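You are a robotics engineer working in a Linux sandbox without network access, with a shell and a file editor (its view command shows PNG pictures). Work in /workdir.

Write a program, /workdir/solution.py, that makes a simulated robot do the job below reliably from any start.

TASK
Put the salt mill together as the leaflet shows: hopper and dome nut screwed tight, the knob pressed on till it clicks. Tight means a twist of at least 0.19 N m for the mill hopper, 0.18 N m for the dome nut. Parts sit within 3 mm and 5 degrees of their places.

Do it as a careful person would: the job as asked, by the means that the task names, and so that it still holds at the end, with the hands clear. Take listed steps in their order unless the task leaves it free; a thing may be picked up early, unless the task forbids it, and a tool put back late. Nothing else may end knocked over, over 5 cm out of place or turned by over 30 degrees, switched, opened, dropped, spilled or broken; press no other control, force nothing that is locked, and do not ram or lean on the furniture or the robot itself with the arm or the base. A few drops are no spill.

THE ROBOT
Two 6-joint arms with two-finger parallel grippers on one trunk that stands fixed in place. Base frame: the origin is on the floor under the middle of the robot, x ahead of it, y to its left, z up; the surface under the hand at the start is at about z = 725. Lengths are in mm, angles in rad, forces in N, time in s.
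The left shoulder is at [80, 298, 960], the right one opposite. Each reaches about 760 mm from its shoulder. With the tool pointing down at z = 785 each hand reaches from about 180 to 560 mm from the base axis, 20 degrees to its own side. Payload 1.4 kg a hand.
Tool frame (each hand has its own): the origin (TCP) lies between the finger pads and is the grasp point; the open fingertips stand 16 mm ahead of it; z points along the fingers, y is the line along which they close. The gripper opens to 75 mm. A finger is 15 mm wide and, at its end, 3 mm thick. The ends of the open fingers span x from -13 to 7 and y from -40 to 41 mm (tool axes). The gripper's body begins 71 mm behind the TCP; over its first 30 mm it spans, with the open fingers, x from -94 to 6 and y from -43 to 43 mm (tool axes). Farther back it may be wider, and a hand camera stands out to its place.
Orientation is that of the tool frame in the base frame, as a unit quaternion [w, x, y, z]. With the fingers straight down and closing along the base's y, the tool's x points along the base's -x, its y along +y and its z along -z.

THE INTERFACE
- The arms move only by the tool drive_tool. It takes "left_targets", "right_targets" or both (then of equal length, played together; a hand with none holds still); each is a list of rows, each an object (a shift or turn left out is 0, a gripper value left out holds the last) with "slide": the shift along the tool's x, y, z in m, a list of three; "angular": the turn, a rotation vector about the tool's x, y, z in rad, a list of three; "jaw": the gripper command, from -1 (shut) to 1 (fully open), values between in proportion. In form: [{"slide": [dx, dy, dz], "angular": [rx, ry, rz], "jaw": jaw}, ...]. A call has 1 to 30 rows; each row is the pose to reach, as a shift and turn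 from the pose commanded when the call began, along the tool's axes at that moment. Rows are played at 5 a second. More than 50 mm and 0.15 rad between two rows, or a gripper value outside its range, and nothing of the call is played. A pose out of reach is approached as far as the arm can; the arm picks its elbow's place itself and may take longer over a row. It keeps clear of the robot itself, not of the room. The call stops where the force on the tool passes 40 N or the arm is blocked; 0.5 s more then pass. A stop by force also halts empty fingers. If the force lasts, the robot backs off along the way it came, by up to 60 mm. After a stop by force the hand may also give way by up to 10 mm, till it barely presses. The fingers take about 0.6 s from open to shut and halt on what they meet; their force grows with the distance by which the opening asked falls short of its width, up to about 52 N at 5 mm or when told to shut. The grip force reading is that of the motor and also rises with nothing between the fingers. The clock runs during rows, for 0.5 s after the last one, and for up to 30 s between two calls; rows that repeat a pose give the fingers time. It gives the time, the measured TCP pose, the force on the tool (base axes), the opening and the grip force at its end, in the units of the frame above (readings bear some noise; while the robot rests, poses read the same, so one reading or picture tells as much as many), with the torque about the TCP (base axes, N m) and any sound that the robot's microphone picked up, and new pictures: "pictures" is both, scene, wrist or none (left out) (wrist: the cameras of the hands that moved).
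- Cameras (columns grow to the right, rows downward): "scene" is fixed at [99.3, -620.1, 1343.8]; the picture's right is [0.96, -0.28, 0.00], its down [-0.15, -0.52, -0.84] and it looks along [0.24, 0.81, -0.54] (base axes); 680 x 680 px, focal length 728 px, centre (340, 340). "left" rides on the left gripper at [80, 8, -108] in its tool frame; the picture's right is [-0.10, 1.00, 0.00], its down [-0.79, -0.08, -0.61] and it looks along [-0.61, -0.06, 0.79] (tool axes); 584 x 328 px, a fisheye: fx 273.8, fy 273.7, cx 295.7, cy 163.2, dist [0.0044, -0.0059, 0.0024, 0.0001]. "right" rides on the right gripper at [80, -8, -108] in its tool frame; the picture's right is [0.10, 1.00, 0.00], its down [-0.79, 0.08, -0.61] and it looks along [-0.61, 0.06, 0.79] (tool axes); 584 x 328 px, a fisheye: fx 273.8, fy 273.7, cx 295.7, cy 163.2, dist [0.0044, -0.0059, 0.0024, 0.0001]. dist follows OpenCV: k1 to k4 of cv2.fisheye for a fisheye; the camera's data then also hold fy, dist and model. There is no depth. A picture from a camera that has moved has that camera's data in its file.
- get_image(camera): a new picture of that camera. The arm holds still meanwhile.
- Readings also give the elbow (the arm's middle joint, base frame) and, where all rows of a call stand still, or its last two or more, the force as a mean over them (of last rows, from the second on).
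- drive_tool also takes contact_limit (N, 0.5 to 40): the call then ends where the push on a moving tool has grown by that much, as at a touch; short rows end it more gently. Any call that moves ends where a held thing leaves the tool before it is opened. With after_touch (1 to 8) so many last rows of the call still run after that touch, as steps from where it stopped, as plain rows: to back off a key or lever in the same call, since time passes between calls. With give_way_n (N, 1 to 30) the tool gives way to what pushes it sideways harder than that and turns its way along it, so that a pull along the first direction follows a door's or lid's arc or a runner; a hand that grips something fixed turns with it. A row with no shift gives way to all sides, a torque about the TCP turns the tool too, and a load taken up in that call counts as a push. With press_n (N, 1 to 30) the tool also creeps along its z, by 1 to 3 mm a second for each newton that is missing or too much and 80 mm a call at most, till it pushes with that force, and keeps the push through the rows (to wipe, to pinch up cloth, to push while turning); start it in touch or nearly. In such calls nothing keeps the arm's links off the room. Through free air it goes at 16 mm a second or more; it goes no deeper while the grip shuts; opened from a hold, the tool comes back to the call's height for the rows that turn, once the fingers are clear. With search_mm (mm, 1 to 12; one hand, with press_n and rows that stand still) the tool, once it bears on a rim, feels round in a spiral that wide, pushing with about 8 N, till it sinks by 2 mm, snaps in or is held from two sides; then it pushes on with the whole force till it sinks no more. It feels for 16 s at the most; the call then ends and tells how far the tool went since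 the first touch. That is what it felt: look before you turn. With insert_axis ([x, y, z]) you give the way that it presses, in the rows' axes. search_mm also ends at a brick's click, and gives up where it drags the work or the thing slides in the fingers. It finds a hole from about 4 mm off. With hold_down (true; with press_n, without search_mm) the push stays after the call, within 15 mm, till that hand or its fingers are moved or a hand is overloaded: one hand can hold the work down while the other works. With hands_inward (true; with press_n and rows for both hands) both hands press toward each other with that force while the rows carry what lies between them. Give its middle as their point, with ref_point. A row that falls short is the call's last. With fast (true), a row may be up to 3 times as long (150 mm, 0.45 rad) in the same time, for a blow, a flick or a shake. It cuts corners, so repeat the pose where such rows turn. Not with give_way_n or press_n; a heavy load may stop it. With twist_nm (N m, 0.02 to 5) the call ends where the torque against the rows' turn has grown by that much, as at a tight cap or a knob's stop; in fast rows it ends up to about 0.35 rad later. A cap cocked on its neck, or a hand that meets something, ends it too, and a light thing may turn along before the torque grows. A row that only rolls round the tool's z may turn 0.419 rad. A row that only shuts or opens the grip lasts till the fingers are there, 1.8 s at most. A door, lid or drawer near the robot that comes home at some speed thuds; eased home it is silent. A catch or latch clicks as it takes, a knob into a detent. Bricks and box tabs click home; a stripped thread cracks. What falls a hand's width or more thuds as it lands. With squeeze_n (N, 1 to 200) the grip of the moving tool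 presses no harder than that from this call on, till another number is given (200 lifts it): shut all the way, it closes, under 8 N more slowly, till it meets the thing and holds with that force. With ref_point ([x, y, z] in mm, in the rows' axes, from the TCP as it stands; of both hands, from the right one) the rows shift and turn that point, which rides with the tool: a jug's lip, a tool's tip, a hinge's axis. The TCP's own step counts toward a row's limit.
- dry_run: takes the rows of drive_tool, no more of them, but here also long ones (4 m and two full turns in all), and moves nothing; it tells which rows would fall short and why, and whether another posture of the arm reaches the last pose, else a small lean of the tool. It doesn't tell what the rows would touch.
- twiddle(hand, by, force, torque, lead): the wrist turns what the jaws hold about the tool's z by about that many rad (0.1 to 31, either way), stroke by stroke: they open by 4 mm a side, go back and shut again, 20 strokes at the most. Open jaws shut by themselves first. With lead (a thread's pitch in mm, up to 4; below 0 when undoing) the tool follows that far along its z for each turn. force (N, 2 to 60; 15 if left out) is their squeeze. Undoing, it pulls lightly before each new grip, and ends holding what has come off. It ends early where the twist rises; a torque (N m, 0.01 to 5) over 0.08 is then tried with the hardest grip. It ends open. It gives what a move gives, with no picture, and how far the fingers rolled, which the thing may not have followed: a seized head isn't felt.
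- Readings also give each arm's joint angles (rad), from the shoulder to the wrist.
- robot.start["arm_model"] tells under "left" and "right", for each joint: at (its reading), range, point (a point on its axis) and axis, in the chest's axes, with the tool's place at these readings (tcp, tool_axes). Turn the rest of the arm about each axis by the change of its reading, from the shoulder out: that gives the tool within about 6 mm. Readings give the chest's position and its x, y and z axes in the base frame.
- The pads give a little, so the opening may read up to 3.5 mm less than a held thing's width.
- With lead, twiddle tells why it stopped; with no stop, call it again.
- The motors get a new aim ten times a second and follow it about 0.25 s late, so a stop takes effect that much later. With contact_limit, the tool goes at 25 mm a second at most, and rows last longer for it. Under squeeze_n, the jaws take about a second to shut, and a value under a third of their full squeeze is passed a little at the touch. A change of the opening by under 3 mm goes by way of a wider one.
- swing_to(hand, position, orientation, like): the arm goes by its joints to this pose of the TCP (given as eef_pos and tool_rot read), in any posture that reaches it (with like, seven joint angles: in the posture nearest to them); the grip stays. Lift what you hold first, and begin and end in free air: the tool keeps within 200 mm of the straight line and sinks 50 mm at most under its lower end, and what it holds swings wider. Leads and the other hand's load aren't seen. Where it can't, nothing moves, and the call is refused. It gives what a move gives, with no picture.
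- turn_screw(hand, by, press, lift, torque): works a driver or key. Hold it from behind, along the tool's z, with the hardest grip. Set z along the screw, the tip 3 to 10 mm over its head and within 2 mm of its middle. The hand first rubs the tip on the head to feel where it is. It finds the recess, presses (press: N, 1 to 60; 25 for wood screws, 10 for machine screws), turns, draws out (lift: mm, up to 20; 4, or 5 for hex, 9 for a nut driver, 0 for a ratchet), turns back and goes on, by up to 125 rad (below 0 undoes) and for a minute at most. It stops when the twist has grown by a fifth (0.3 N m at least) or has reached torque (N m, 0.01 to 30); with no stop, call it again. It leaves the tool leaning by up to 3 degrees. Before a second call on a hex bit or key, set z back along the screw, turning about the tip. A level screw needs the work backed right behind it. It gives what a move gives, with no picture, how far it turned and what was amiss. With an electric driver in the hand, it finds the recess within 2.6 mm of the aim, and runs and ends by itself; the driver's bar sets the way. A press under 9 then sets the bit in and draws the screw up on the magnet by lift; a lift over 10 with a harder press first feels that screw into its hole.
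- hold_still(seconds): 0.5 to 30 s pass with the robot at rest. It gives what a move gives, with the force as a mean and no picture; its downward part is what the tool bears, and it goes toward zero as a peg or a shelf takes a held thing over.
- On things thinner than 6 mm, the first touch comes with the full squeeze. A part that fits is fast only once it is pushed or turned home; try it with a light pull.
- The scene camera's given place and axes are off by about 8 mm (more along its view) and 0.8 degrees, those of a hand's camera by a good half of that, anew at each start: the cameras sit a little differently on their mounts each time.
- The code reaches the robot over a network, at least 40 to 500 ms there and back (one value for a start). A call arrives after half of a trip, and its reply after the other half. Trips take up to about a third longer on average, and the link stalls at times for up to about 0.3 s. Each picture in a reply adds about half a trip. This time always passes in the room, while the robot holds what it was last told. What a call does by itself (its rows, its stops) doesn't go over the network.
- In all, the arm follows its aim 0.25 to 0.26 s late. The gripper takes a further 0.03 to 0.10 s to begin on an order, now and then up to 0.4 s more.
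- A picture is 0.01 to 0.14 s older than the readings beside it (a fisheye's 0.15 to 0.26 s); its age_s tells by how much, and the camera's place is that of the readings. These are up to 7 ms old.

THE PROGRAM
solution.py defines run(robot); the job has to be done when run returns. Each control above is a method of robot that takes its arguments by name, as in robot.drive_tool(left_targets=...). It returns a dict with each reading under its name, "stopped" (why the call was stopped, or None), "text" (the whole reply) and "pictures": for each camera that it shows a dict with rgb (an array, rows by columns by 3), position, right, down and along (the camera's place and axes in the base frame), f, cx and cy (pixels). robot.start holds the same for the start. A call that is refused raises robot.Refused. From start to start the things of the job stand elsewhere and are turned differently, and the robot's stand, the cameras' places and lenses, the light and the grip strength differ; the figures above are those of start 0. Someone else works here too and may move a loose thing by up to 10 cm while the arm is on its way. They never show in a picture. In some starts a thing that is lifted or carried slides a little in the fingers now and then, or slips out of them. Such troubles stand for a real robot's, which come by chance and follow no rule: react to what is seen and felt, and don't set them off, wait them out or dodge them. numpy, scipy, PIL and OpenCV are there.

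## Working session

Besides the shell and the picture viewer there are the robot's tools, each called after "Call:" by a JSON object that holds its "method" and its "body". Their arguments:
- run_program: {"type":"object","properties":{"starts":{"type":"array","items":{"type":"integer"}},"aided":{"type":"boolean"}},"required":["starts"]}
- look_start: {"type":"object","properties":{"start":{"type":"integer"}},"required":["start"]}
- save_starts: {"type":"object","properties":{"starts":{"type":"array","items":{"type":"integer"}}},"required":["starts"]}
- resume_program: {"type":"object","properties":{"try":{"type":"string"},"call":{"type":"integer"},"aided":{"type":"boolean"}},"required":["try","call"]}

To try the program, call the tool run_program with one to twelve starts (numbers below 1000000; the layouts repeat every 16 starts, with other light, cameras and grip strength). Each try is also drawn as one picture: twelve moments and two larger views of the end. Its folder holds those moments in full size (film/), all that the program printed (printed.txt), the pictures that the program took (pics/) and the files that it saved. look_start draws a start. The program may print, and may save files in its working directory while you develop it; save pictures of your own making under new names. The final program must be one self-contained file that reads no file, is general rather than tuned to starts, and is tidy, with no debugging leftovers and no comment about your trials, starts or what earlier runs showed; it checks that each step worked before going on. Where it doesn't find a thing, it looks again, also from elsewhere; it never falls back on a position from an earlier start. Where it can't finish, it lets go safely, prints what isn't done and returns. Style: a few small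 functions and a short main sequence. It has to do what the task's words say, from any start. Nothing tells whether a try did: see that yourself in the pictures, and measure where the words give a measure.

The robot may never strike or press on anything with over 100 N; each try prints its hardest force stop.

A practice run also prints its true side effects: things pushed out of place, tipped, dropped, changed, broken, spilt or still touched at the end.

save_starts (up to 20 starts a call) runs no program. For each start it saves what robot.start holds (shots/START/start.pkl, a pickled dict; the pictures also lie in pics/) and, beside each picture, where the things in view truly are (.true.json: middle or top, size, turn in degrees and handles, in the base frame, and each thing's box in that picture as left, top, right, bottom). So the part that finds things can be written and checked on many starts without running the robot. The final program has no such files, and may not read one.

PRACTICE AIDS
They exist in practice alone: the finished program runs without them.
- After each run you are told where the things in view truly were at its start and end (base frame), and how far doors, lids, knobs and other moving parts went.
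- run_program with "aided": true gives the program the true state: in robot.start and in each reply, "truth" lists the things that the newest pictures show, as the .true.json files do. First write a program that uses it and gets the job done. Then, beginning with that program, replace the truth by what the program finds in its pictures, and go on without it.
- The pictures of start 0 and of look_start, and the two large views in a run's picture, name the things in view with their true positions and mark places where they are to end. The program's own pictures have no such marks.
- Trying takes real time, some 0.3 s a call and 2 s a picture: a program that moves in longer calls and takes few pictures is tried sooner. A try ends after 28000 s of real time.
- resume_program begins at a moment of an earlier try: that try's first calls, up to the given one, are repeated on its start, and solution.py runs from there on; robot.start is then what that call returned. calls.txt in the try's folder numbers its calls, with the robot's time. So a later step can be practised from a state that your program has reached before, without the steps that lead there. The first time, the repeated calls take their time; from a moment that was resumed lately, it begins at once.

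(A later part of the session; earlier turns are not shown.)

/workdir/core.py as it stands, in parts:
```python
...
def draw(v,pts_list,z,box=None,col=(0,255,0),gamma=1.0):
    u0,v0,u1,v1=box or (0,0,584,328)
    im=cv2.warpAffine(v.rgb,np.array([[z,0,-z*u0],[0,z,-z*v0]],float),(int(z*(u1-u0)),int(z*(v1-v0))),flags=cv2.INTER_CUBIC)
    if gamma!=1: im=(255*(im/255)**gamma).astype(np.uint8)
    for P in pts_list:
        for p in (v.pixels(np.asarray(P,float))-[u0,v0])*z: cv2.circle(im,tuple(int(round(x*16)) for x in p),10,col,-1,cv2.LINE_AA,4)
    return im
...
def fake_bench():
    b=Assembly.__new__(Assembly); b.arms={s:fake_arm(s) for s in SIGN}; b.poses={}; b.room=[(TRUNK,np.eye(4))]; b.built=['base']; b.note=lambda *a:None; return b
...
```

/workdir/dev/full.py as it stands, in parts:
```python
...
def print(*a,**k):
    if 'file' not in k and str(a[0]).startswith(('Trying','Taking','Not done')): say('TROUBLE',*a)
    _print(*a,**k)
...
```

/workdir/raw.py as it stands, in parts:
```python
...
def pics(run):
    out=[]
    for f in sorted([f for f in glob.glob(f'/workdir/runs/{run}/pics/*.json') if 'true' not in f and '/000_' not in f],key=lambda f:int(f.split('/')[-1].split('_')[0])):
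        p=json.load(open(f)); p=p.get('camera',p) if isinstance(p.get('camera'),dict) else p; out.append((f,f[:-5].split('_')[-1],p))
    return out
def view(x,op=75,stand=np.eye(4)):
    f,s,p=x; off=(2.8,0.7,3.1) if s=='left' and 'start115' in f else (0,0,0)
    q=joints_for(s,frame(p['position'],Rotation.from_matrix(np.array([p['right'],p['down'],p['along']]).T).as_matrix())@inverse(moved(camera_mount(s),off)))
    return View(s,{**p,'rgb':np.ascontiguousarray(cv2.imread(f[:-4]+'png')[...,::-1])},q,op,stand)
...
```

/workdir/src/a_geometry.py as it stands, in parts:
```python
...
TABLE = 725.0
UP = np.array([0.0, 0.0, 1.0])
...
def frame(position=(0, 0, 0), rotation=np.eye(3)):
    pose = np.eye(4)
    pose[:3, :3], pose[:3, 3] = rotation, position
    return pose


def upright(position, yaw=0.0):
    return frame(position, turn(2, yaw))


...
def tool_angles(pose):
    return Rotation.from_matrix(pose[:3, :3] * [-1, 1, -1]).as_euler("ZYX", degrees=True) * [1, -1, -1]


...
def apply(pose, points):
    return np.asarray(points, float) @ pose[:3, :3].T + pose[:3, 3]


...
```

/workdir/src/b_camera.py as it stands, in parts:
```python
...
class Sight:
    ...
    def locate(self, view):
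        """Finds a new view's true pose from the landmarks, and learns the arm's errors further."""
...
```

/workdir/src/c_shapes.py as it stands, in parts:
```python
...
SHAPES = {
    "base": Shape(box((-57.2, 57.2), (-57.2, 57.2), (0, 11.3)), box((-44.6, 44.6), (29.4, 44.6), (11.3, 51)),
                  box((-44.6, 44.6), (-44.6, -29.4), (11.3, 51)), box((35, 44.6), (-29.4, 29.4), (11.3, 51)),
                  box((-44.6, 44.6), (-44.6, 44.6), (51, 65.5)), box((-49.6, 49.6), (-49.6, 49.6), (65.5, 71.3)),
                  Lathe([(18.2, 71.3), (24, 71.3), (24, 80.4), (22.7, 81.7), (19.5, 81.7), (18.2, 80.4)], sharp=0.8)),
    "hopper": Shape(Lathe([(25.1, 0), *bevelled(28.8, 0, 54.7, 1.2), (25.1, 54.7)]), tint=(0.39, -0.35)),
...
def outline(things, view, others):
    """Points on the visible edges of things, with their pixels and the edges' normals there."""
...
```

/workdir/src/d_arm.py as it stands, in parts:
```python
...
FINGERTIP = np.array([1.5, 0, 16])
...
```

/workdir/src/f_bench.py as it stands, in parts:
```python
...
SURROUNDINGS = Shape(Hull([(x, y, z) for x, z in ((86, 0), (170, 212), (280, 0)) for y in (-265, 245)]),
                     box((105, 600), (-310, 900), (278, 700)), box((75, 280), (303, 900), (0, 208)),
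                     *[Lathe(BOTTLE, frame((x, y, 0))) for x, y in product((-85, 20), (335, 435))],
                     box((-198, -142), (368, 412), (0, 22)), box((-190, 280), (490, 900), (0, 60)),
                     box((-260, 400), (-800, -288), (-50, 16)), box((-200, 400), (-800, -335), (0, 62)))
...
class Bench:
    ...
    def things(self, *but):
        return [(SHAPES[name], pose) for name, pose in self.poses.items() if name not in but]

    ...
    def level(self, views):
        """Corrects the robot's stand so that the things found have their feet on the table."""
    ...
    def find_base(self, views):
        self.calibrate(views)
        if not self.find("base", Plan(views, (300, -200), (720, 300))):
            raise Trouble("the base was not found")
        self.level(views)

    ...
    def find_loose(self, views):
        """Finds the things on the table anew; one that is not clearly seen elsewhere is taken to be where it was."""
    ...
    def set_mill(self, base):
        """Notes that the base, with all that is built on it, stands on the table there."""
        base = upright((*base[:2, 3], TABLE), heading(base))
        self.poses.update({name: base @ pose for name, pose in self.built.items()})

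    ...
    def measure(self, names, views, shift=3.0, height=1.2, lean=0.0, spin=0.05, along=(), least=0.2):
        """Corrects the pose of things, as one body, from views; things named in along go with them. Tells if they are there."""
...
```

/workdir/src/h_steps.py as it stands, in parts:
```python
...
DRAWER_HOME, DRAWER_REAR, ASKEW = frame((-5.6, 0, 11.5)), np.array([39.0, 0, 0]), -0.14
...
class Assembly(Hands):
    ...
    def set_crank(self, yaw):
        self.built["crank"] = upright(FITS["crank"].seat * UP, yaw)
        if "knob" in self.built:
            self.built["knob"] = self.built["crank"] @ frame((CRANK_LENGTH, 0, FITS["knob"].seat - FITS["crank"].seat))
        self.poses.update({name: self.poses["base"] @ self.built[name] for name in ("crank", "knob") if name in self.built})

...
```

View /workdir/v/a.png

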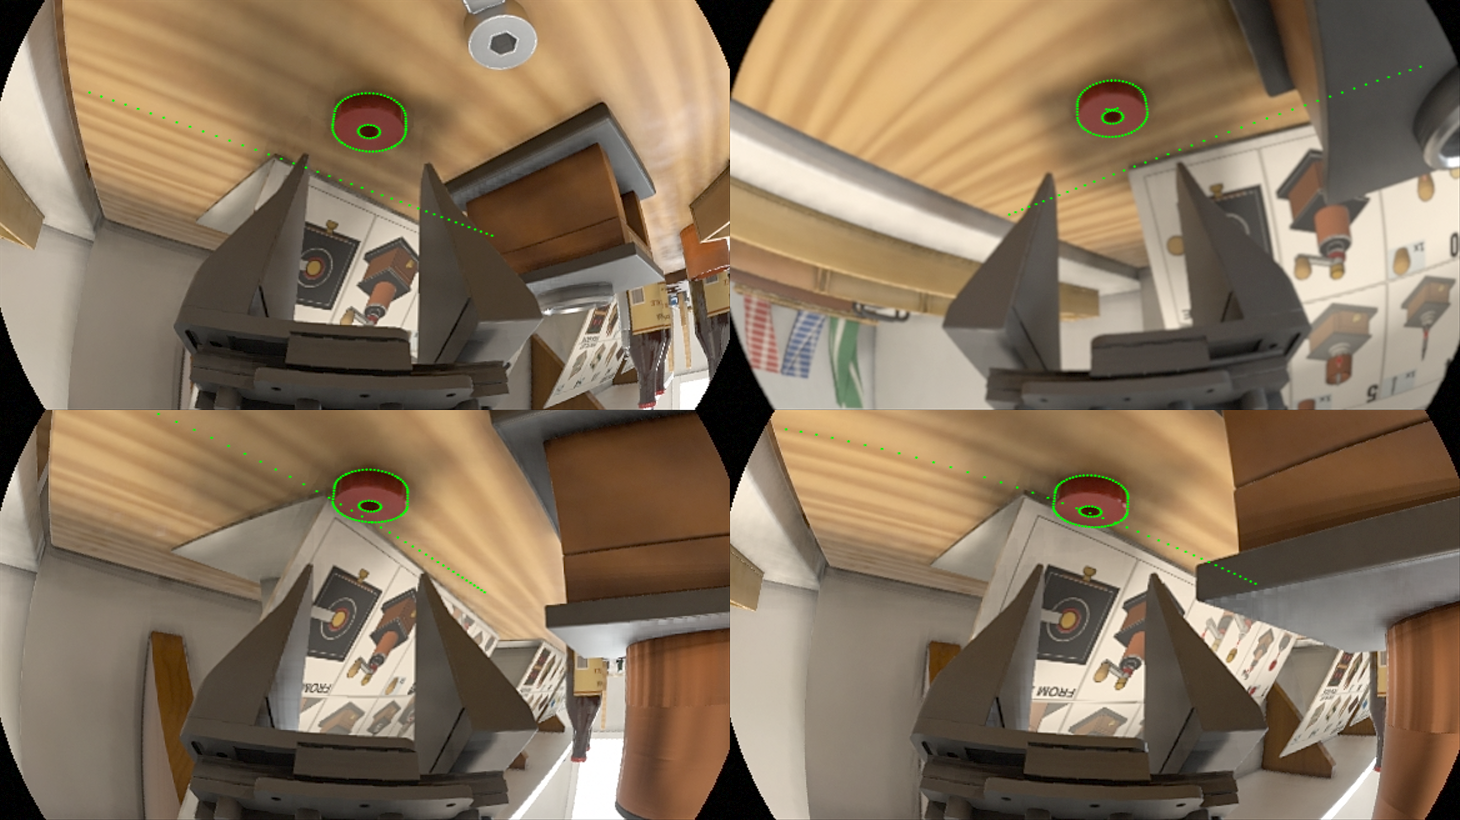

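```bash
cd /workdir; grep -H -e missed -e 'point the crank as the leaflet shows:' runs/0[23]*/printed.txt | cut -c1-140; cat > t.py <<'E'
from raw import *
ims=[]
for run in ['032_start124','032_start125','032_start126','032_start122']:
    P=pics(run); views=[view(x) for x in P[:22]]
    b=fake_bench(); b.find_base(views); b.origin=b.poses['base'][:2,3]; b.room.append((SURROUNDINGS,frame((*b.origin,TABLE)))); b.find_loose(views); b.level(views)
    print([x[0].split('/')[-1][:5] for x in P[-20:]])
    k=-16 if run[-1]!='2' else -3
    v=b.sight.locate(view(P[k],45,b.arms['left'].stand)); print(P[k][0],v.support,apply(v.hand,FINGERTIP),tool_angles(v.hand))
    L=[b.sight.locate(view(x,44,b.arms['left'].stand)) for x in (P[-15:-3] if k==-16 else P[-2:])]
    t=apply(v.hand,FINGERTIP); b.poses={'base':upright((t[0],t[1]+70,TABLE))}
    b.built={'base':np.eye(4),'drawer':DRAWER_HOME,**{n:frame(z*UP) for n,z in (('burr ring',72),('spindle',62),('hopper',72),('lid',121),('collar',150),('dome nut',171))}}
    b.set_mill(b.poses['base']); st=list(b.built); b.built['knob']=np.eye(4); b.set_crank(-np.pi/2)
    b.note=lambda *a:print('   ',a[0],a[-1]) if a[0]=='measure' else None
    b.measure(st,L[-2:],5,1,along=b.built); p=b.poses['base'].copy(); b.set_mill(p)
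    ims.append(draw(v,[outline([(SHAPES[n],b.poses[n]) for n in st],v,b.things(*st))[0]],1.25,gamma=0.7))
    b.measure(st,[v],2,0.7,spin=0.015,along=b.built); print((b.poses['base']-p)[:3,3])
cv2.imwrite('v/a.png',np.vstack([np.hstack(ims[:2]),np.hstack(ims[2:])])[...,::-1])
E
./py t.py
```

```text
runs/021_start16/printed.txt:Trying to draw the base within reach: the fingers missed the crank
runs/021_start16/printed.txt:Trying to draw the base within reach: the fingers missed the base
runs/021_start18/printed.txt:Trying to put the drawer in: the fingers missed the drawer
runs/021_start18/printed.txt:Trying to put the drawer in: the fingers missed the drawer
runs/021_start20/printed.txt:Trying to put the drawer in: the fingers missed the drawer
runs/021_start23/printed.txt:Trying to put the dome nut on: the fingers missed the dome nut
runs/021_start23/printed.txt:Trying to put the dome nut on: the fingers missed the dome nut
runs/021_start23/printed.txt:Trying to put the dome nut on: the fingers missed the dome nut
runs/021_start23/printed.txt:Trying to put the dome nut on: the fingers missed the dome nut
runs/021_start25/printed.txt:Trying to put the drawer in: the fingers missed the drawer
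runs/021_start27/printed.txt:Trying to put the drawer in: the fingers missed the drawer
runs/021_start27/printed.txt:Trying to put the drawer in: the fingers missed the drawer
runs/021_start27/printed.txt:Trying to put the drawer in: the fingers missed the drawer
runs/032_start116/printed.txt:Trying to draw the base within reach: the fingers missed the collar
runs/032_start116/printed.txt:Trying to put the collar on: the fingers missed the collar
runs/032_start116/printed.txt:Trying to put the collar on: the fingers missed the collar
runs/032_start124/printed.txt:Trying to point the crank as the leaflet shows: the mill is not where it stood
runs/032_start125/printed.txt:Trying to point the crank as the leaflet shows: the mill is not where it stood
runs/032_start126/printed.txt:Trying to point the crank as the leaflet shows: the mill is not where it stood
['595_l', '599_l', '600_r', '605_l', '606_r', '620_l', '628_l', '630_l', '632_l', '634_l', '636_l', '638_l', '641_r', '644_r', '646_r', '648_r', '650_r', '652_r', '654_r', '656_r']
/workdir/runs/032_start124/pics/606_right.json 53 [ 518.69 -154.68  865.51] [28.22 32.68 -0.02]
    measure 0.2011689145793192
    measure 0.18312273057371098
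[ 0.   0.  -0.2]
['598_l', '604_l', '605_r', '608_l', '609_r', '620_l', '629_l', '631_l', '633_l', '635_l', '637_l', '639_l', '643_r', '645_r', '647_r', '649_r', '651_r', '653_r', '655_r', '657_r']
/workdir/runs/032_start125/pics/609_right.json 62 [285.31  -2.33 909.19] [82.39 50.34  0.58]
    measure 0.26548895899053626
    measure 0.27936170212765954
[0.21 0.96 2.37]
['638_l', '644_l', '645_r', '648_l', '649_r', '659_l', '668_l', '670_l', '672_l', '674_l', '676_l', '679_l', '682_r', '684_r', '686_r', '688_r', '690_r', '692_r', '693_r', '695_r']
/workdir/runs/032_start126/pics/649_right.json 60 [346.24   4.27 911.27] [82.41 50.24  0.45]
    measure 0.0
    measure 0.23607407407407405
[ 2.76 -0.81 -0.55]
['543_r', '546_l', '547_r', '550_l', '551_r', '555_l', '556_r', '559_r', '565_l', '633_l', '635_l', '638_r', '639_l', '645_r', '650_r', '651_l', '656_r', '657_l', '674_r', '677_r']
/workdir/runs/032_start122/pics/657_left.json 6 [309.75  17.59 907.87] [-105.97   49.48    1.64]
    measure 0.24408460977388768
    measure 0.1318390804597701
[ 0.   0.  -0.8]
```

View /workdir/v/a.png

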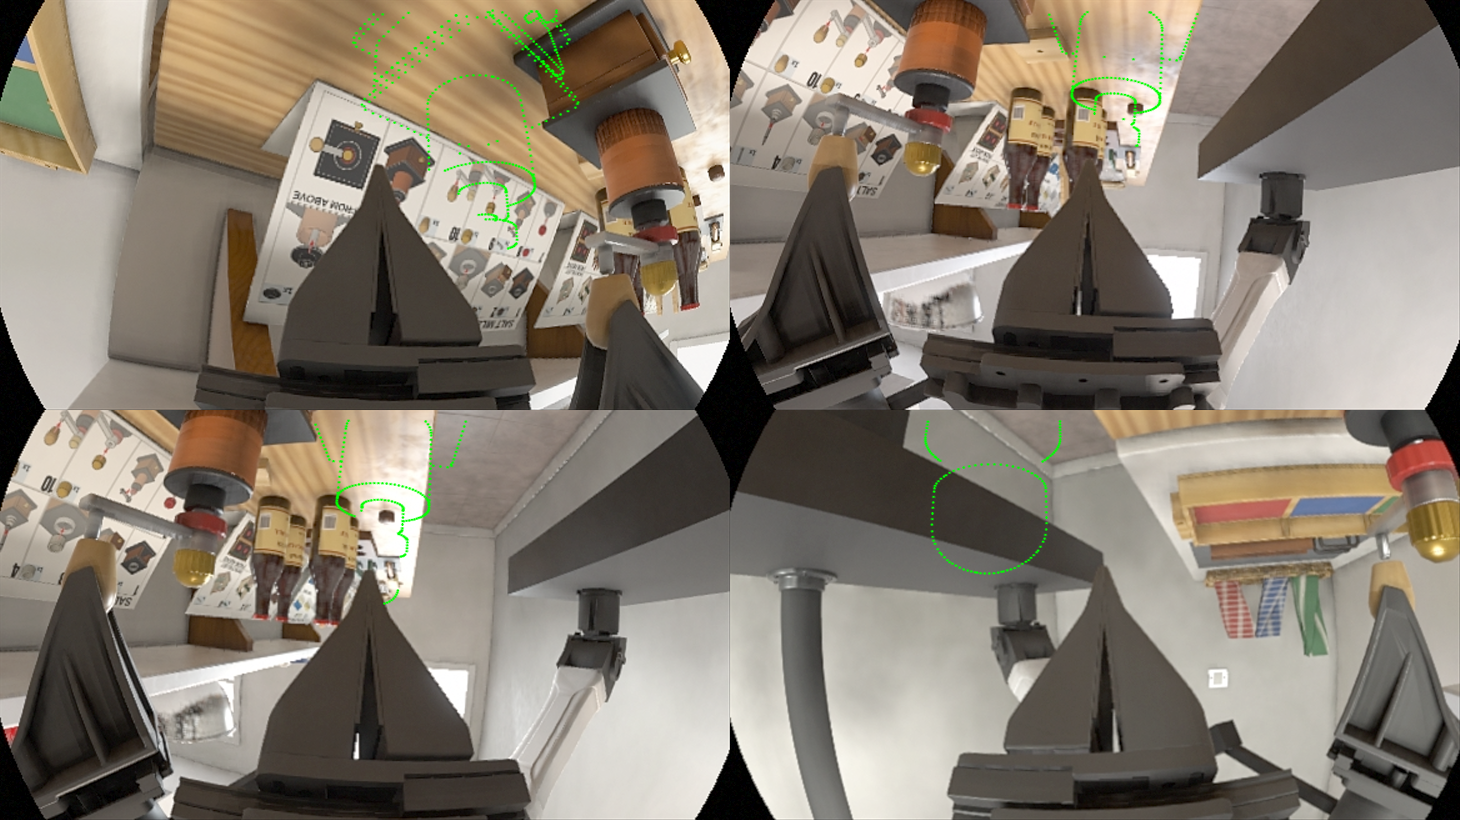

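```bash
cd /workdir; ./py - <<'E' 2>/dev/null || true
E
cat > t.py <<'E'
import cv2,numpy as np
F=['032_start124/pics/620_left','032_start125/pics/620_left','032_start126/pics/659_left','032_start122/pics/674_right']
I=[cv2.imread(f'runs/{f}.png') for f in F]
cv2.imwrite('v/a.png',np.vstack([np.hstack(I[:2]),np.hstack(I[2:])]))
E
./py t.py; for r in runs/028_* runs/027_*; do grep -A3 'CHECKPOINT press the knob' $r/trace.txt | sed -n 2,3p | cut -c1-130; done
```

```text
[711 1337s]    measure base 8 q0.69 d [-2.5  1.1 -0.3] r [-0. -0.  0.] at [446.2   9.2 724.7] 4 sup [65] true([458.0, 13.0] y-86.0
[711 1337s]    measure crank 2 q0.45 d [0.2 0.4 0.8] r [-0.5  0.6 -0.4] at [446.4   9.6 884.5] -87 sup [65] true([460.0, -21.0] y-
[617 1428s]    measure base 8 q0.62 d [ 0.   0.5 -2.4] r [-0.  -0.  -0.4] at [450.5  18.1 722.6] 1 sup [143] true([458.0, 22.0] y-
[617 1428s]    measure crank 2 q0.55 d [-0.7 -0.4  0.6] r [-2.   1.  -1.1] at [449.8  17.7 882.3] -90 sup [143] true([460.0, -12.0
[686 1272s]    measure base 8 q0.60 d [ 0.2 -0.2 -0.8] r [0.  0.  0.7] at [455.7  14.3 724.2] -4 sup [184] true([469.0, 22.0] y-93
[686 1272s]    measure crank 2 q0.49 d [-0.1  0.1  0.8] r [-1.1  1.3 -2.4] at [455.6  14.4 884. ] -96 sup [184] true([468.0, -13.0
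[635 1328s]    measure base 8 q0.71 d [-0.2 -0.5 -1. ] r [ 0.   0.  -0.3] at [450.7  14.2 724. ] 4 sup [102] true([451.0, 16.0] y-
[635 1328s]    measure crank 2 q0.49 d [-0.1 -0.3  0.8] r [-1.8  1.1 -1.7] at [450.6  13.9 883.7] -87 sup [102] true([454.0, -17.0
[585 1175s]    measure base 8 q0.86 d [-2.5  0.3 -0.4] r [-0. -0. -0.] at [452.8  17.9 724.6] 6 sup [136] true([464.0, 24.0] y-84.
[585 1175s]    measure crank 2 q0.59 d [0.7 0.8 1.1] r [-0.7  0.1 -2. ] at [453.5  18.7 884.6] -86 sup [136] true([468.0, -11.0] y
[644 1204s]    measure base 8 q0.63 d [-0.5  0.2 -0. ] r [-0.  -0.  -0.4] at [402.8  42.2 725. ] -2 sup [128] true([411.0, 32.0] y
[644 1204s]    measure crank 2 q0.66 d [-0.6 -3.2 -0.2] r [0.5 1.8 2.1] at [402.2  39.  883.8] -90 sup [128] true([410.0, -3.0] y-
[633 1349s]    measure base 8 q0.50 d [ 0.3 -0.4 -1.9] r [0.  0.  0.7] at [399.7  -0.9 723.1] -1 sup [134] true([403.0, 7.0] y-90.
[633 1349s]    measure crank 2 q0.49 d [-1.  -1.3 -1.2] r [ 0.2  1.6 -0.8] at [398.7  -2.2 880.9] -92 sup [134] true([402.0, -30.0
[644 1383s]    measure base 8 q0.64 d [ 0.1  0.7 -1.6] r [-0. -0.  0.] at [393.1  26.3 723.4] -1 sup [122] true([405.0, 24.0] y-91
[644 1383s]    measure crank 2 q0.57 d [-1.  -0.4 -0. ] r [-1.2  1.3  0.3] at [392.1  26.  882.3] -91 sup [122] true([403.0, -10.0
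[684 1398s]    measure base 8 q0.63 d [-0.2 -0.3  0.3] r [-0.   0.  -0.1] at [456.1  12.3 725.3] -5 sup [177] true([449.0, 17.0] y
[684 1398s]    measure crank 2 q0.52 d [-0.7 -0.4 -0.3] r [-1.1  1.2  0.2] at [455.4  11.8 884. ] -95 sup [177] true([447.0, -17.0
[655 1195s]    measure base 8 q0.60 d [-0.3 -0.2 -0.8] r [-0.  0.  0.] at [454.   20.6 724.2] 4 sup [141] true([461.0, 11.0] y-88.
[655 1195s]    measure crank 2 q0.56 d [-0.1  0.   0.5] r [-1.   1.2 -2.7] at [453.8  20.7 883.8] -89 sup [141] true([462.0, -23.0
[613 1101s]    measure base 8 q0.79 d [-0.4 -0.8 -0.2] r [-0.   0.  -0.6] at [447.5  18.1 724.8] 1 sup [127] true([454.0, 28.0] y-
[613 1101s]    measure crank 2 q0.58 d [-0.3 -0.6  0.7] r [-2.   0.8  1. ] at [447.2  17.5 884.5] -88 sup [127] true([458.0, -6.0]
[686 1309s]    measure base 8 q0.63 d [-0.5 -0.7 -0.5] r [-0.  0.  0.] at [450.6  16.5 724.5] -5 sup [187] true([443.0, 23.0] y-94
[686 1309s]    measure crank 2 q0.51 d [-0.2  0.1  0.5] r [-0.9  0.8 -0.6] at [450.4  16.6 884. ] -95 sup [187] true([441.0, -12.0
[601 1080s]    measure base 8 q0.65 d [-0.3 -0.7 -0.7] r [ 0.   0.  -0.4] at [453.   16.5 724.3] 5 sup [112] true([459.0, 9.0] y-8
[601 1080s]    measure crank 2 q0.52 d [-0.2 -0.7  0.3] r [-0.7  1.3  0.3] at [452.8  15.8 883.7] -85 sup [112] true([462.0, -25.0
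[589 1275s]    measure base 8 q0.54 d [-0.4 -0.1  0.1] r [-0.  -0.  -0.1] at [450.9  21.6 725.1] 3 sup [181] true([456.0, 31.0] y-
[589 1275s]    measure crank 2 q0.42 d [-1.6 -0.5 -0.4] r [-1.2  1.5  0.4] at [449.3  21.1 883.8] -87 sup [181] true([458.0, -2.0]
[740 1277s]    measure base 8 q0.53 d [-0.6  0.2 -1.1] r [-0. -0. -0.] at [449.6  15.3 723.9] -3 sup [87] true([459.0, 18.0] y-91.
[740 1277s]    measure crank 2 q0.46 d [-0.9 -0.4 -0.2] r [-1.4 -0.   1.4] at [448.7  14.9 882.8] -91 sup [87] true([459.0, -16.0]
[605 1404s]    measure base 8 q0.68 d [ 0.1 -0.3 -2.6] r [-0.  -0.  -0.4] at [449.3  20.  722.4] 2 sup [155] true([456.0, 23.0] y-
[605 1404s]    measure crank 2 q0.50 d [-1.  -0.7  0.1] r [-1.1  0.9 -0.1] at [448.3  19.3 881.6] -88 sup [155] true([458.0, -11.0
[578 1163s]    measure base 8 q0.60 d [-0.5 -0.7 -0.5] r [ 0.   0.  -0.4] at [448.   10.5 724.5] 2 sup [92] true([448.0, 14.0] y-8
[578 1163s]    measure crank 2 q0.55 d [ 0.  -0.2  0.3] r [-1.  -0.3 -0.5] at [448.   10.2 883.7] -88 sup [92] true([451.0, -20.0]
[620 1197s]    measure base 8 q0.70 d [-0.1  0.6 -1.5] r [-0.  -0.  -0.2] at [444.2  18.  723.5] 2 sup [119] true([458.0, 18.0] y-
[620 1197s]    measure crank 2 q0.55 d [-1.1 -1.1 -0.7] r [-1.2  1.   4.1] at [443.1  16.8 881.9] -84 sup [119] true([461.0, -15.0
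[706 1275s]    measure base 8 q0.59 d [ 0.6  1.  -0. ] r [ 0.   0.  -0.5] at [450.3  16.7 725. ] 0 sup [91] true([451.0, 26.0] y-8
[706 1275s]    measure crank 2 q0.33 d [-0.5 -0.4 -0. ] r [-2.2  0.2 -0.3] at [449.8  16.2 884. ] -90 sup [91] true([452.0, -8.0] 
[657 1238s]    measure base 8 q0.54 d [-0.4  0.2 -2.2] r [-0.  -0.  -0.4] at [448.3  12.4 722.8] -1 sup [95] true([450.0, 19.0] y-
[657 1238s]    measure crank 2 q0.50 d [-0.9  0.   0. ] r [0.  0.5 1.9] at [447.4  12.4 881.9] -89 sup [95] true([450.0, -14.0] y-
[689 1449s]    measure base 8 q0.83 d [-1.4  0.9 -0.2] r [-0. -0. -0.] at [406.2  17.5 724.8] -1 sup [149] true([406.0, 18.0] y-91
[689 1449s]    measure crank 2 q0.70 d [ 1.1 -1.7  0.6] r [0.5 1.2 0.3] at [407.3  15.7 884.4] -90 sup [149] true([406.0, -16.0] y
```

View /workdir/v/a.png

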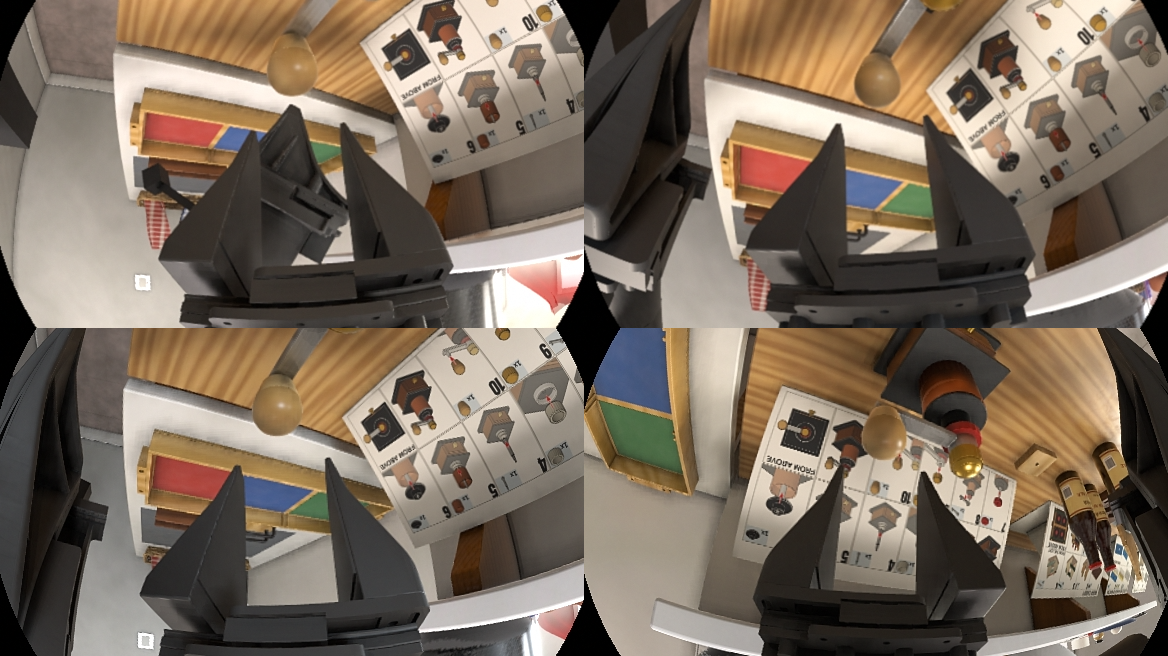

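```bash
cd /workdir && cmp solution.py old/solution_032.py && echo same && wc -l solution.py && ls && ls src && cat final.sh
```

```text
same
1890 solution.py
G0.pkl
__pycache__
bias.py
calls.py
chainset.py
chaintest.py
core.py
dev
e1.py
e2.py
e3.py
ed.py
final.sh
glance.py
hop.py
jl.py
lay.py
leaveq.py
ledges.py
lib0.py
lint.py
m0.txt
m1.txt
mk.sh
mock.py
move_test.py
moves.py
nut.py
old
p0.txt
p1.txt
pics
plan_test.py
py
raw.py
reach.py
runs
s0.txt
s1.txt
shots
solution.py
src
start0
surv.py
t.py
t2.py
t3.py
torq.py
tr.sh
util.py
v
a_geometry.py
b_camera.py
c_shapes.py
d_arm.py
e_find.py
f_bench.py
g_hands.py
h_steps.py
i_main.py
#!/bin/bash
# builds the final program: the sources without the development notes
cd /workdir; cat src/*.py | grep -v -e '^ *self\.note(' -e 'view\.support' > solution.py; python3 -m py_compile solution.py && python3 lint.py solution.py; wc -l solution.py
```

```bash
cd /workdir && cat src/g_hands.py
```

```text
# ---------------------------------------------------------------- picking up and putting down

Grip = namedtuple("Grip", "point width opening lift yaws pitches")
ANY, PITCHES, STEEP = range(0, 360, 15), (20, 27, 34, 41), (-12, 0, 10, 20, 27)

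# How far down the fingertips reach on each part, its width there, the opening to come with, the hand's way up and its headings.
GRIPS = {
    "base": Grip((0, 0, 72), 47.4, 68, 30, ANY, PITCHES),
    "drawer": Grip((-16, 0, 22), 56, 75, 40, (0, 180), PITCHES[:2]),
    "burr ring": Grip((0, 0, 10.5), 35.4, 55, 32, ANY, PITCHES),
    "spindle": Grip((0, 0, 50), 12, 36, 35, ANY, PITCHES),
    "hopper": Grip((0, 0, 32), 57.4, 75, 40, ANY, PITCHES),
    "lid": Grip((0, 0, 11), 26, 46, 32, ANY, PITCHES),
    "collar": Grip((0, 0, 1.2), 33.2, 53, 30, ANY, PITCHES[:3]),
    "crank": Grip((0, 0, 1.2), 24.4, 44, 35, (-25, -12, 0, 12, 25, 170, 180, 190), PITCHES[:3]),
    "dome nut": Grip((0, 0, 1.5), 26.2, 46, 35, ANY, PITCHES[:3]),
    "knob": Grip((0, 0, 11), 29.6, 50, 40, ANY, PITCHES),
}
# Other grips, which serve only to turn a part or to get it out of a tight place.
SPARE_GRIPS = {
    **{name: [grip._replace(opening=grip.width + 12, pitches=(*STEEP, 40, 50))] for name, grip in GRIPS.items()},
    "drawer": [GRIPS["drawer"]._replace(pitches=STEEP), Grip((36.5, 0, 22), 5, 26, 35, (90, 270), STEEP),
               Grip((-42, 0, 32), 6, 26, 30, (90, 270), STEEP)],
    "crank": [GRIPS["crank"]._replace(opening=37, pitches=STEEP), Grip((45, 0, 0.5), 12, 30, 35, (0, 180), STEEP)],
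}
Choice = namedtuple("Choice", "cost arm grip grasp goal")
NO_CHOICE = Choice(50, None, None, None, None)
SURROUND = Shape(ring(0, 100, 0, 100))


def grasp_of(grip, yaw, pitch):
    """The hand's pose in the part's frame."""
    return tool(grip.point + 5.5 * np.sin(np.radians(abs(pitch))) * UP, yaw, pitch) @ frame(-FINGERTIP)


def grips(arm, grip):
    return max(-4.5, 1 - grip.width) < arm.opening - grip.width < 2


class Hands(Bench):
    """Picks parts up and puts them down."""

    def awkwardness(self, arm, name, grip, hand, rise, known):
        """The cost of having the hand at a pose and rise mm above it; over 50 it cannot be done. Chance varies it after trouble."""
        key = (arm.side, rise, *np.round(hand[:3], 1).ravel() + 0.0)
        if key not in known:
            poses = [hand, moved(hand, rise * UP)]
            joints = [arm.joints_at(pose) for pose in poses]
            free = min(map(slack, joints))
            room = self.clearance(arm, poses, grip.opening, self.things(name)).min() if free > 0 else 0
            known[key] = 99 if room < 2 else ((max(0, 16 - room) / 5) ** 2 + (max(0, 0.3 - free) / 0.15) ** 2 + (joints[0][5] / 1.3) ** 2
                                              + ((tool_angles(hand)[1] - 18) / 20) ** 2 + self.mishaps * self.chance.random())
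        return known[key]

    def choose(self, name, start, goals, hover=30, known=None, sweep=(0,), spare=()):
        """The best arm and grasp for bringing a part from start to one of the goals."""
        known, best = {} if known is None else known, NO_CHOICE
        for arm, grip in product(self.arms.values(), [GRIPS[name], *spare]):
            for grasp in [grasp_of(grip, yaw, pitch) for yaw, pitch in product(grip.yaws, grip.pitches)]:
                cost = self.awkwardness(arm, name, grip, start @ grasp, grip.lift, known) + 2 * (grip in spare)
                for goal in goals if cost < best.cost else ():
                    total = cost + max(self.awkwardness(arm, name, grip, moved(pose, 14 * UP) @ grasp, hover - 14, known)
                                       for pose in spun(goal, sweep))
                    if total < best.cost:
                        best = Choice(total, arm, grip, grasp, goal)
        return best

    def free_spots(self, name, here, keep_free):
        """Free poses on the table for a part, in groups by place; roomy places near here come first."""
        shape, things, groups = SHAPES[name], self.things(name) + self.room + list(keep_free), []
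        low, high = self.origin + TABLE_LOW + (20, 10), self.origin + TABLE_HIGH - (0, 100)
        to_edge = lambda points: np.minimum(points[:, :2] - low, high - points[:, :2]).min(1)
        room_at = lambda points: np.minimum(distance_to(things, points, 150), to_edge(points) + 12)
        spots = np.array(list(product(np.arange(low[0], high[0], 12), np.arange(low[1], high[1], 12), [TABLE])))
        room = room_at(spots + 4 * UP)
        merit = np.minimum(room, 40 + shape.half[:2].max()) - 0.05 * np.linalg.norm(spots - here[:3, 3], axis=1)
        while len(groups) < 7 and merit.max() > 0:
            spot = spots[merit.argmax()]
            poses = [pose @ frame(-shape.middle * [1, 1, 0]) for pose in spun(frame(spot), range(0, 360, 30))]
            groups.append([pose for pose in poses if room_at(apply(pose, shape.inside)).min() > 14])
            merit[np.linalg.norm(spots - spot, axis=1) < 45] = 0
        return groups

    def approach(self, name, choice):
        """Brings the hand over a part, and makes sure by sight that neither it nor another thing has been moved."""
        arm, grip = choice.arm, choice.grip
        if arm is None:
            raise Trouble(f"the {name} is out of reach")
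        self.park(arm.other)
        if self.poses[name][2, 3] < TABLE + 12:
            self.poses[name][2, 3] = TABLE + 6 * (name == "spindle")
        self.travel(arm, moved(self.poses[name] @ choice.grasp, grip.lift * UP), grip.opening)
        view = self.look(arm)
        if not self.measure([name], [view], height=0.4, least=0.28):
            if name not in self.built:
                del self.poses[name]
            raise Trouble(f"the {name} is not where it was seen")
        others = [other for other in self.poses if other not in (name, "spindle", *self.built)]
        if others and not self.mishaps:
            self.check_loose([view, self.look(arm.other)], others)

    def pick(self, name, choice):
        """Grips a part and sees how it lies in the hand."""
        self.approach(name, choice)
        arm, grip = choice.arm, choice.grip
        hand = self.poses[name] @ choice.grasp
        arm.go(moved(hand, 6 * UP), 12)
        arm.go(hand, 4)
        arm.settle(hand, FINGERTIP, 1.2, 1.2, tries=6)
        arm.jaws(0, squeeze_n=200)
        if not grips(arm, grip):
            arm.jaws(grip.opening)
            arm.rise(grip.lift)
            raise Trouble(f"the fingers missed the {name}")
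        view = self.look(arm)
        arm.held, arm.hold, arm.grip = name, grip, inverse(view.hand) @ self.poses.pop(name)
        arm.grip = arm.squared()
        self.measure_grip(arm, [view], STANDING)

    def ease(self, arm, opening):
        """Takes the push off the hand, then opens it."""
        arm.drive([arm.q + arm.sag + np.clip(arm.aim - arm.q - arm.sag, -FRICTION / 2, FRICTION / 2)])
        arm.jaws(opening)

    def let_go(self, arm, rise=30):
        name = arm.held
        self.poses[name], arm.held = arm.part, None
        self.ease(arm, min(75, arm.opening + 16))
        arm.rise(rise)
        return name

    def put_down(self, arm, goal):
        """Stands the held part on the table."""
        self.travel(arm, moved(goal, 22 * UP) @ inverse(arm.grip))
        arm.go(moved(goal, -1.5 * UP) @ inverse(arm.grip), 6)
        name = self.let_go(arm, arm.hold.lift)
        self.poses[name] = upright((*self.poses[name][:2, 3], TABLE), heading(self.poses[name]) * (name in YAWS))
        self.measure([name], [self.look(arm)])

    def way_aside(self, name, keep_free, then=(), sweep=(0,)):
        """The best choice for moving a part to a free place; with then, to one from which it can be brought to such a goal."""
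        known, options = {}, [(999, NO_CHOICE)]
        for goals in self.free_spots(name, self.poses[name], keep_free):
            for goal in goals:
                choice = self.choose(name, self.poses[name], [goal], known=known, spare=SPARE_GRIPS[name])
                if choice.arm:
                    options.append((choice.cost + (self.choose(name, goal, then, 30, known, sweep).cost if then else 0), choice))
            if min(cost for cost, _ in options) < 5:
                break
        return min(options, key=lambda option: option[0])[1]

    def make_room(self, name, keep_free):
        """Sets aside the nearest loose neighbour of a part that cannot be gripped."""
        away = lambda other: np.linalg.norm((self.poses[other] - self.poses[name])[:2, 3])
        zone = [*keep_free, (SURROUND, self.poses[name])]
        for other in sorted(set(self.poses) - {name, "spindle", "spindle rest", *self.built}, key=away)[:3]:
            choice = self.way_aside(other, zone)
            if choice.arm and away(other) < 130:
                return self.move(other, choice)

    def move(self, name, choice):
        self.pick(name, choice)
        choice.arm.rise(25)
        self.put_down(choice.arm, choice.goal)

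    def set_aside(self, name, keep_free, then=(), sweep=(0,)):
        choice = self.way_aside(name, keep_free, then, sweep)
        if not choice.arm:
            self.make_room(name, keep_free)
            choice = self.way_aside(name, keep_free, then, sweep)
        self.move(name, choice)

    def clear(self, zone, but):
        """Sets aside the parts that stand in a zone."""
        for name in self.standing_in(zone, but):
            self.set_aside(name, zone)

    def standing_in(self, zone, but):
        return [name for name, pose in self.poses.items()
                if name not in but and distance_to(zone, apply(pose, SHAPES[name].inside)).min() < 0]

    def handiest(self, arm, goals, hover=30):
        """The goal that the held part can best be brought to."""
        hand = lambda goal: moved(goal, 14 * UP) @ inverse(arm.grip)
        return min(goals, key=lambda goal: self.awkwardness(arm, arm.held, arm.hold, hand(goal), hover - 14, {}))

    def fetch(self, name, goals, hover, keep_free=(), sweep=(0,)):
        """Picks a part up so that it can be brought to one of the goals; returns the arm and that goal."""
        if self.holder(name):
            return self.holder(name), self.handiest(self.holder(name), goals, hover)
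        if name not in self.poses:
            raise Trouble(f"the {name} was not found")
        choice = self.choose(name, self.poses[name], goals, hover, sweep=sweep)
        for bearable in (20, 30, 49):
            if choice.cost > bearable:
                if name == "spindle":
                    self.make_room(name, keep_free)
                else:
                    self.set_aside(name, keep_free, [moved(goal, (hover - 30) * UP) for goal in goals], sweep)
                choice = self.choose(name, self.poses[name], goals, hover, sweep=sweep)
        self.pick(name, choice)
        choice.arm.rise(25, 6)
        return choice.arm, choice.goal
```

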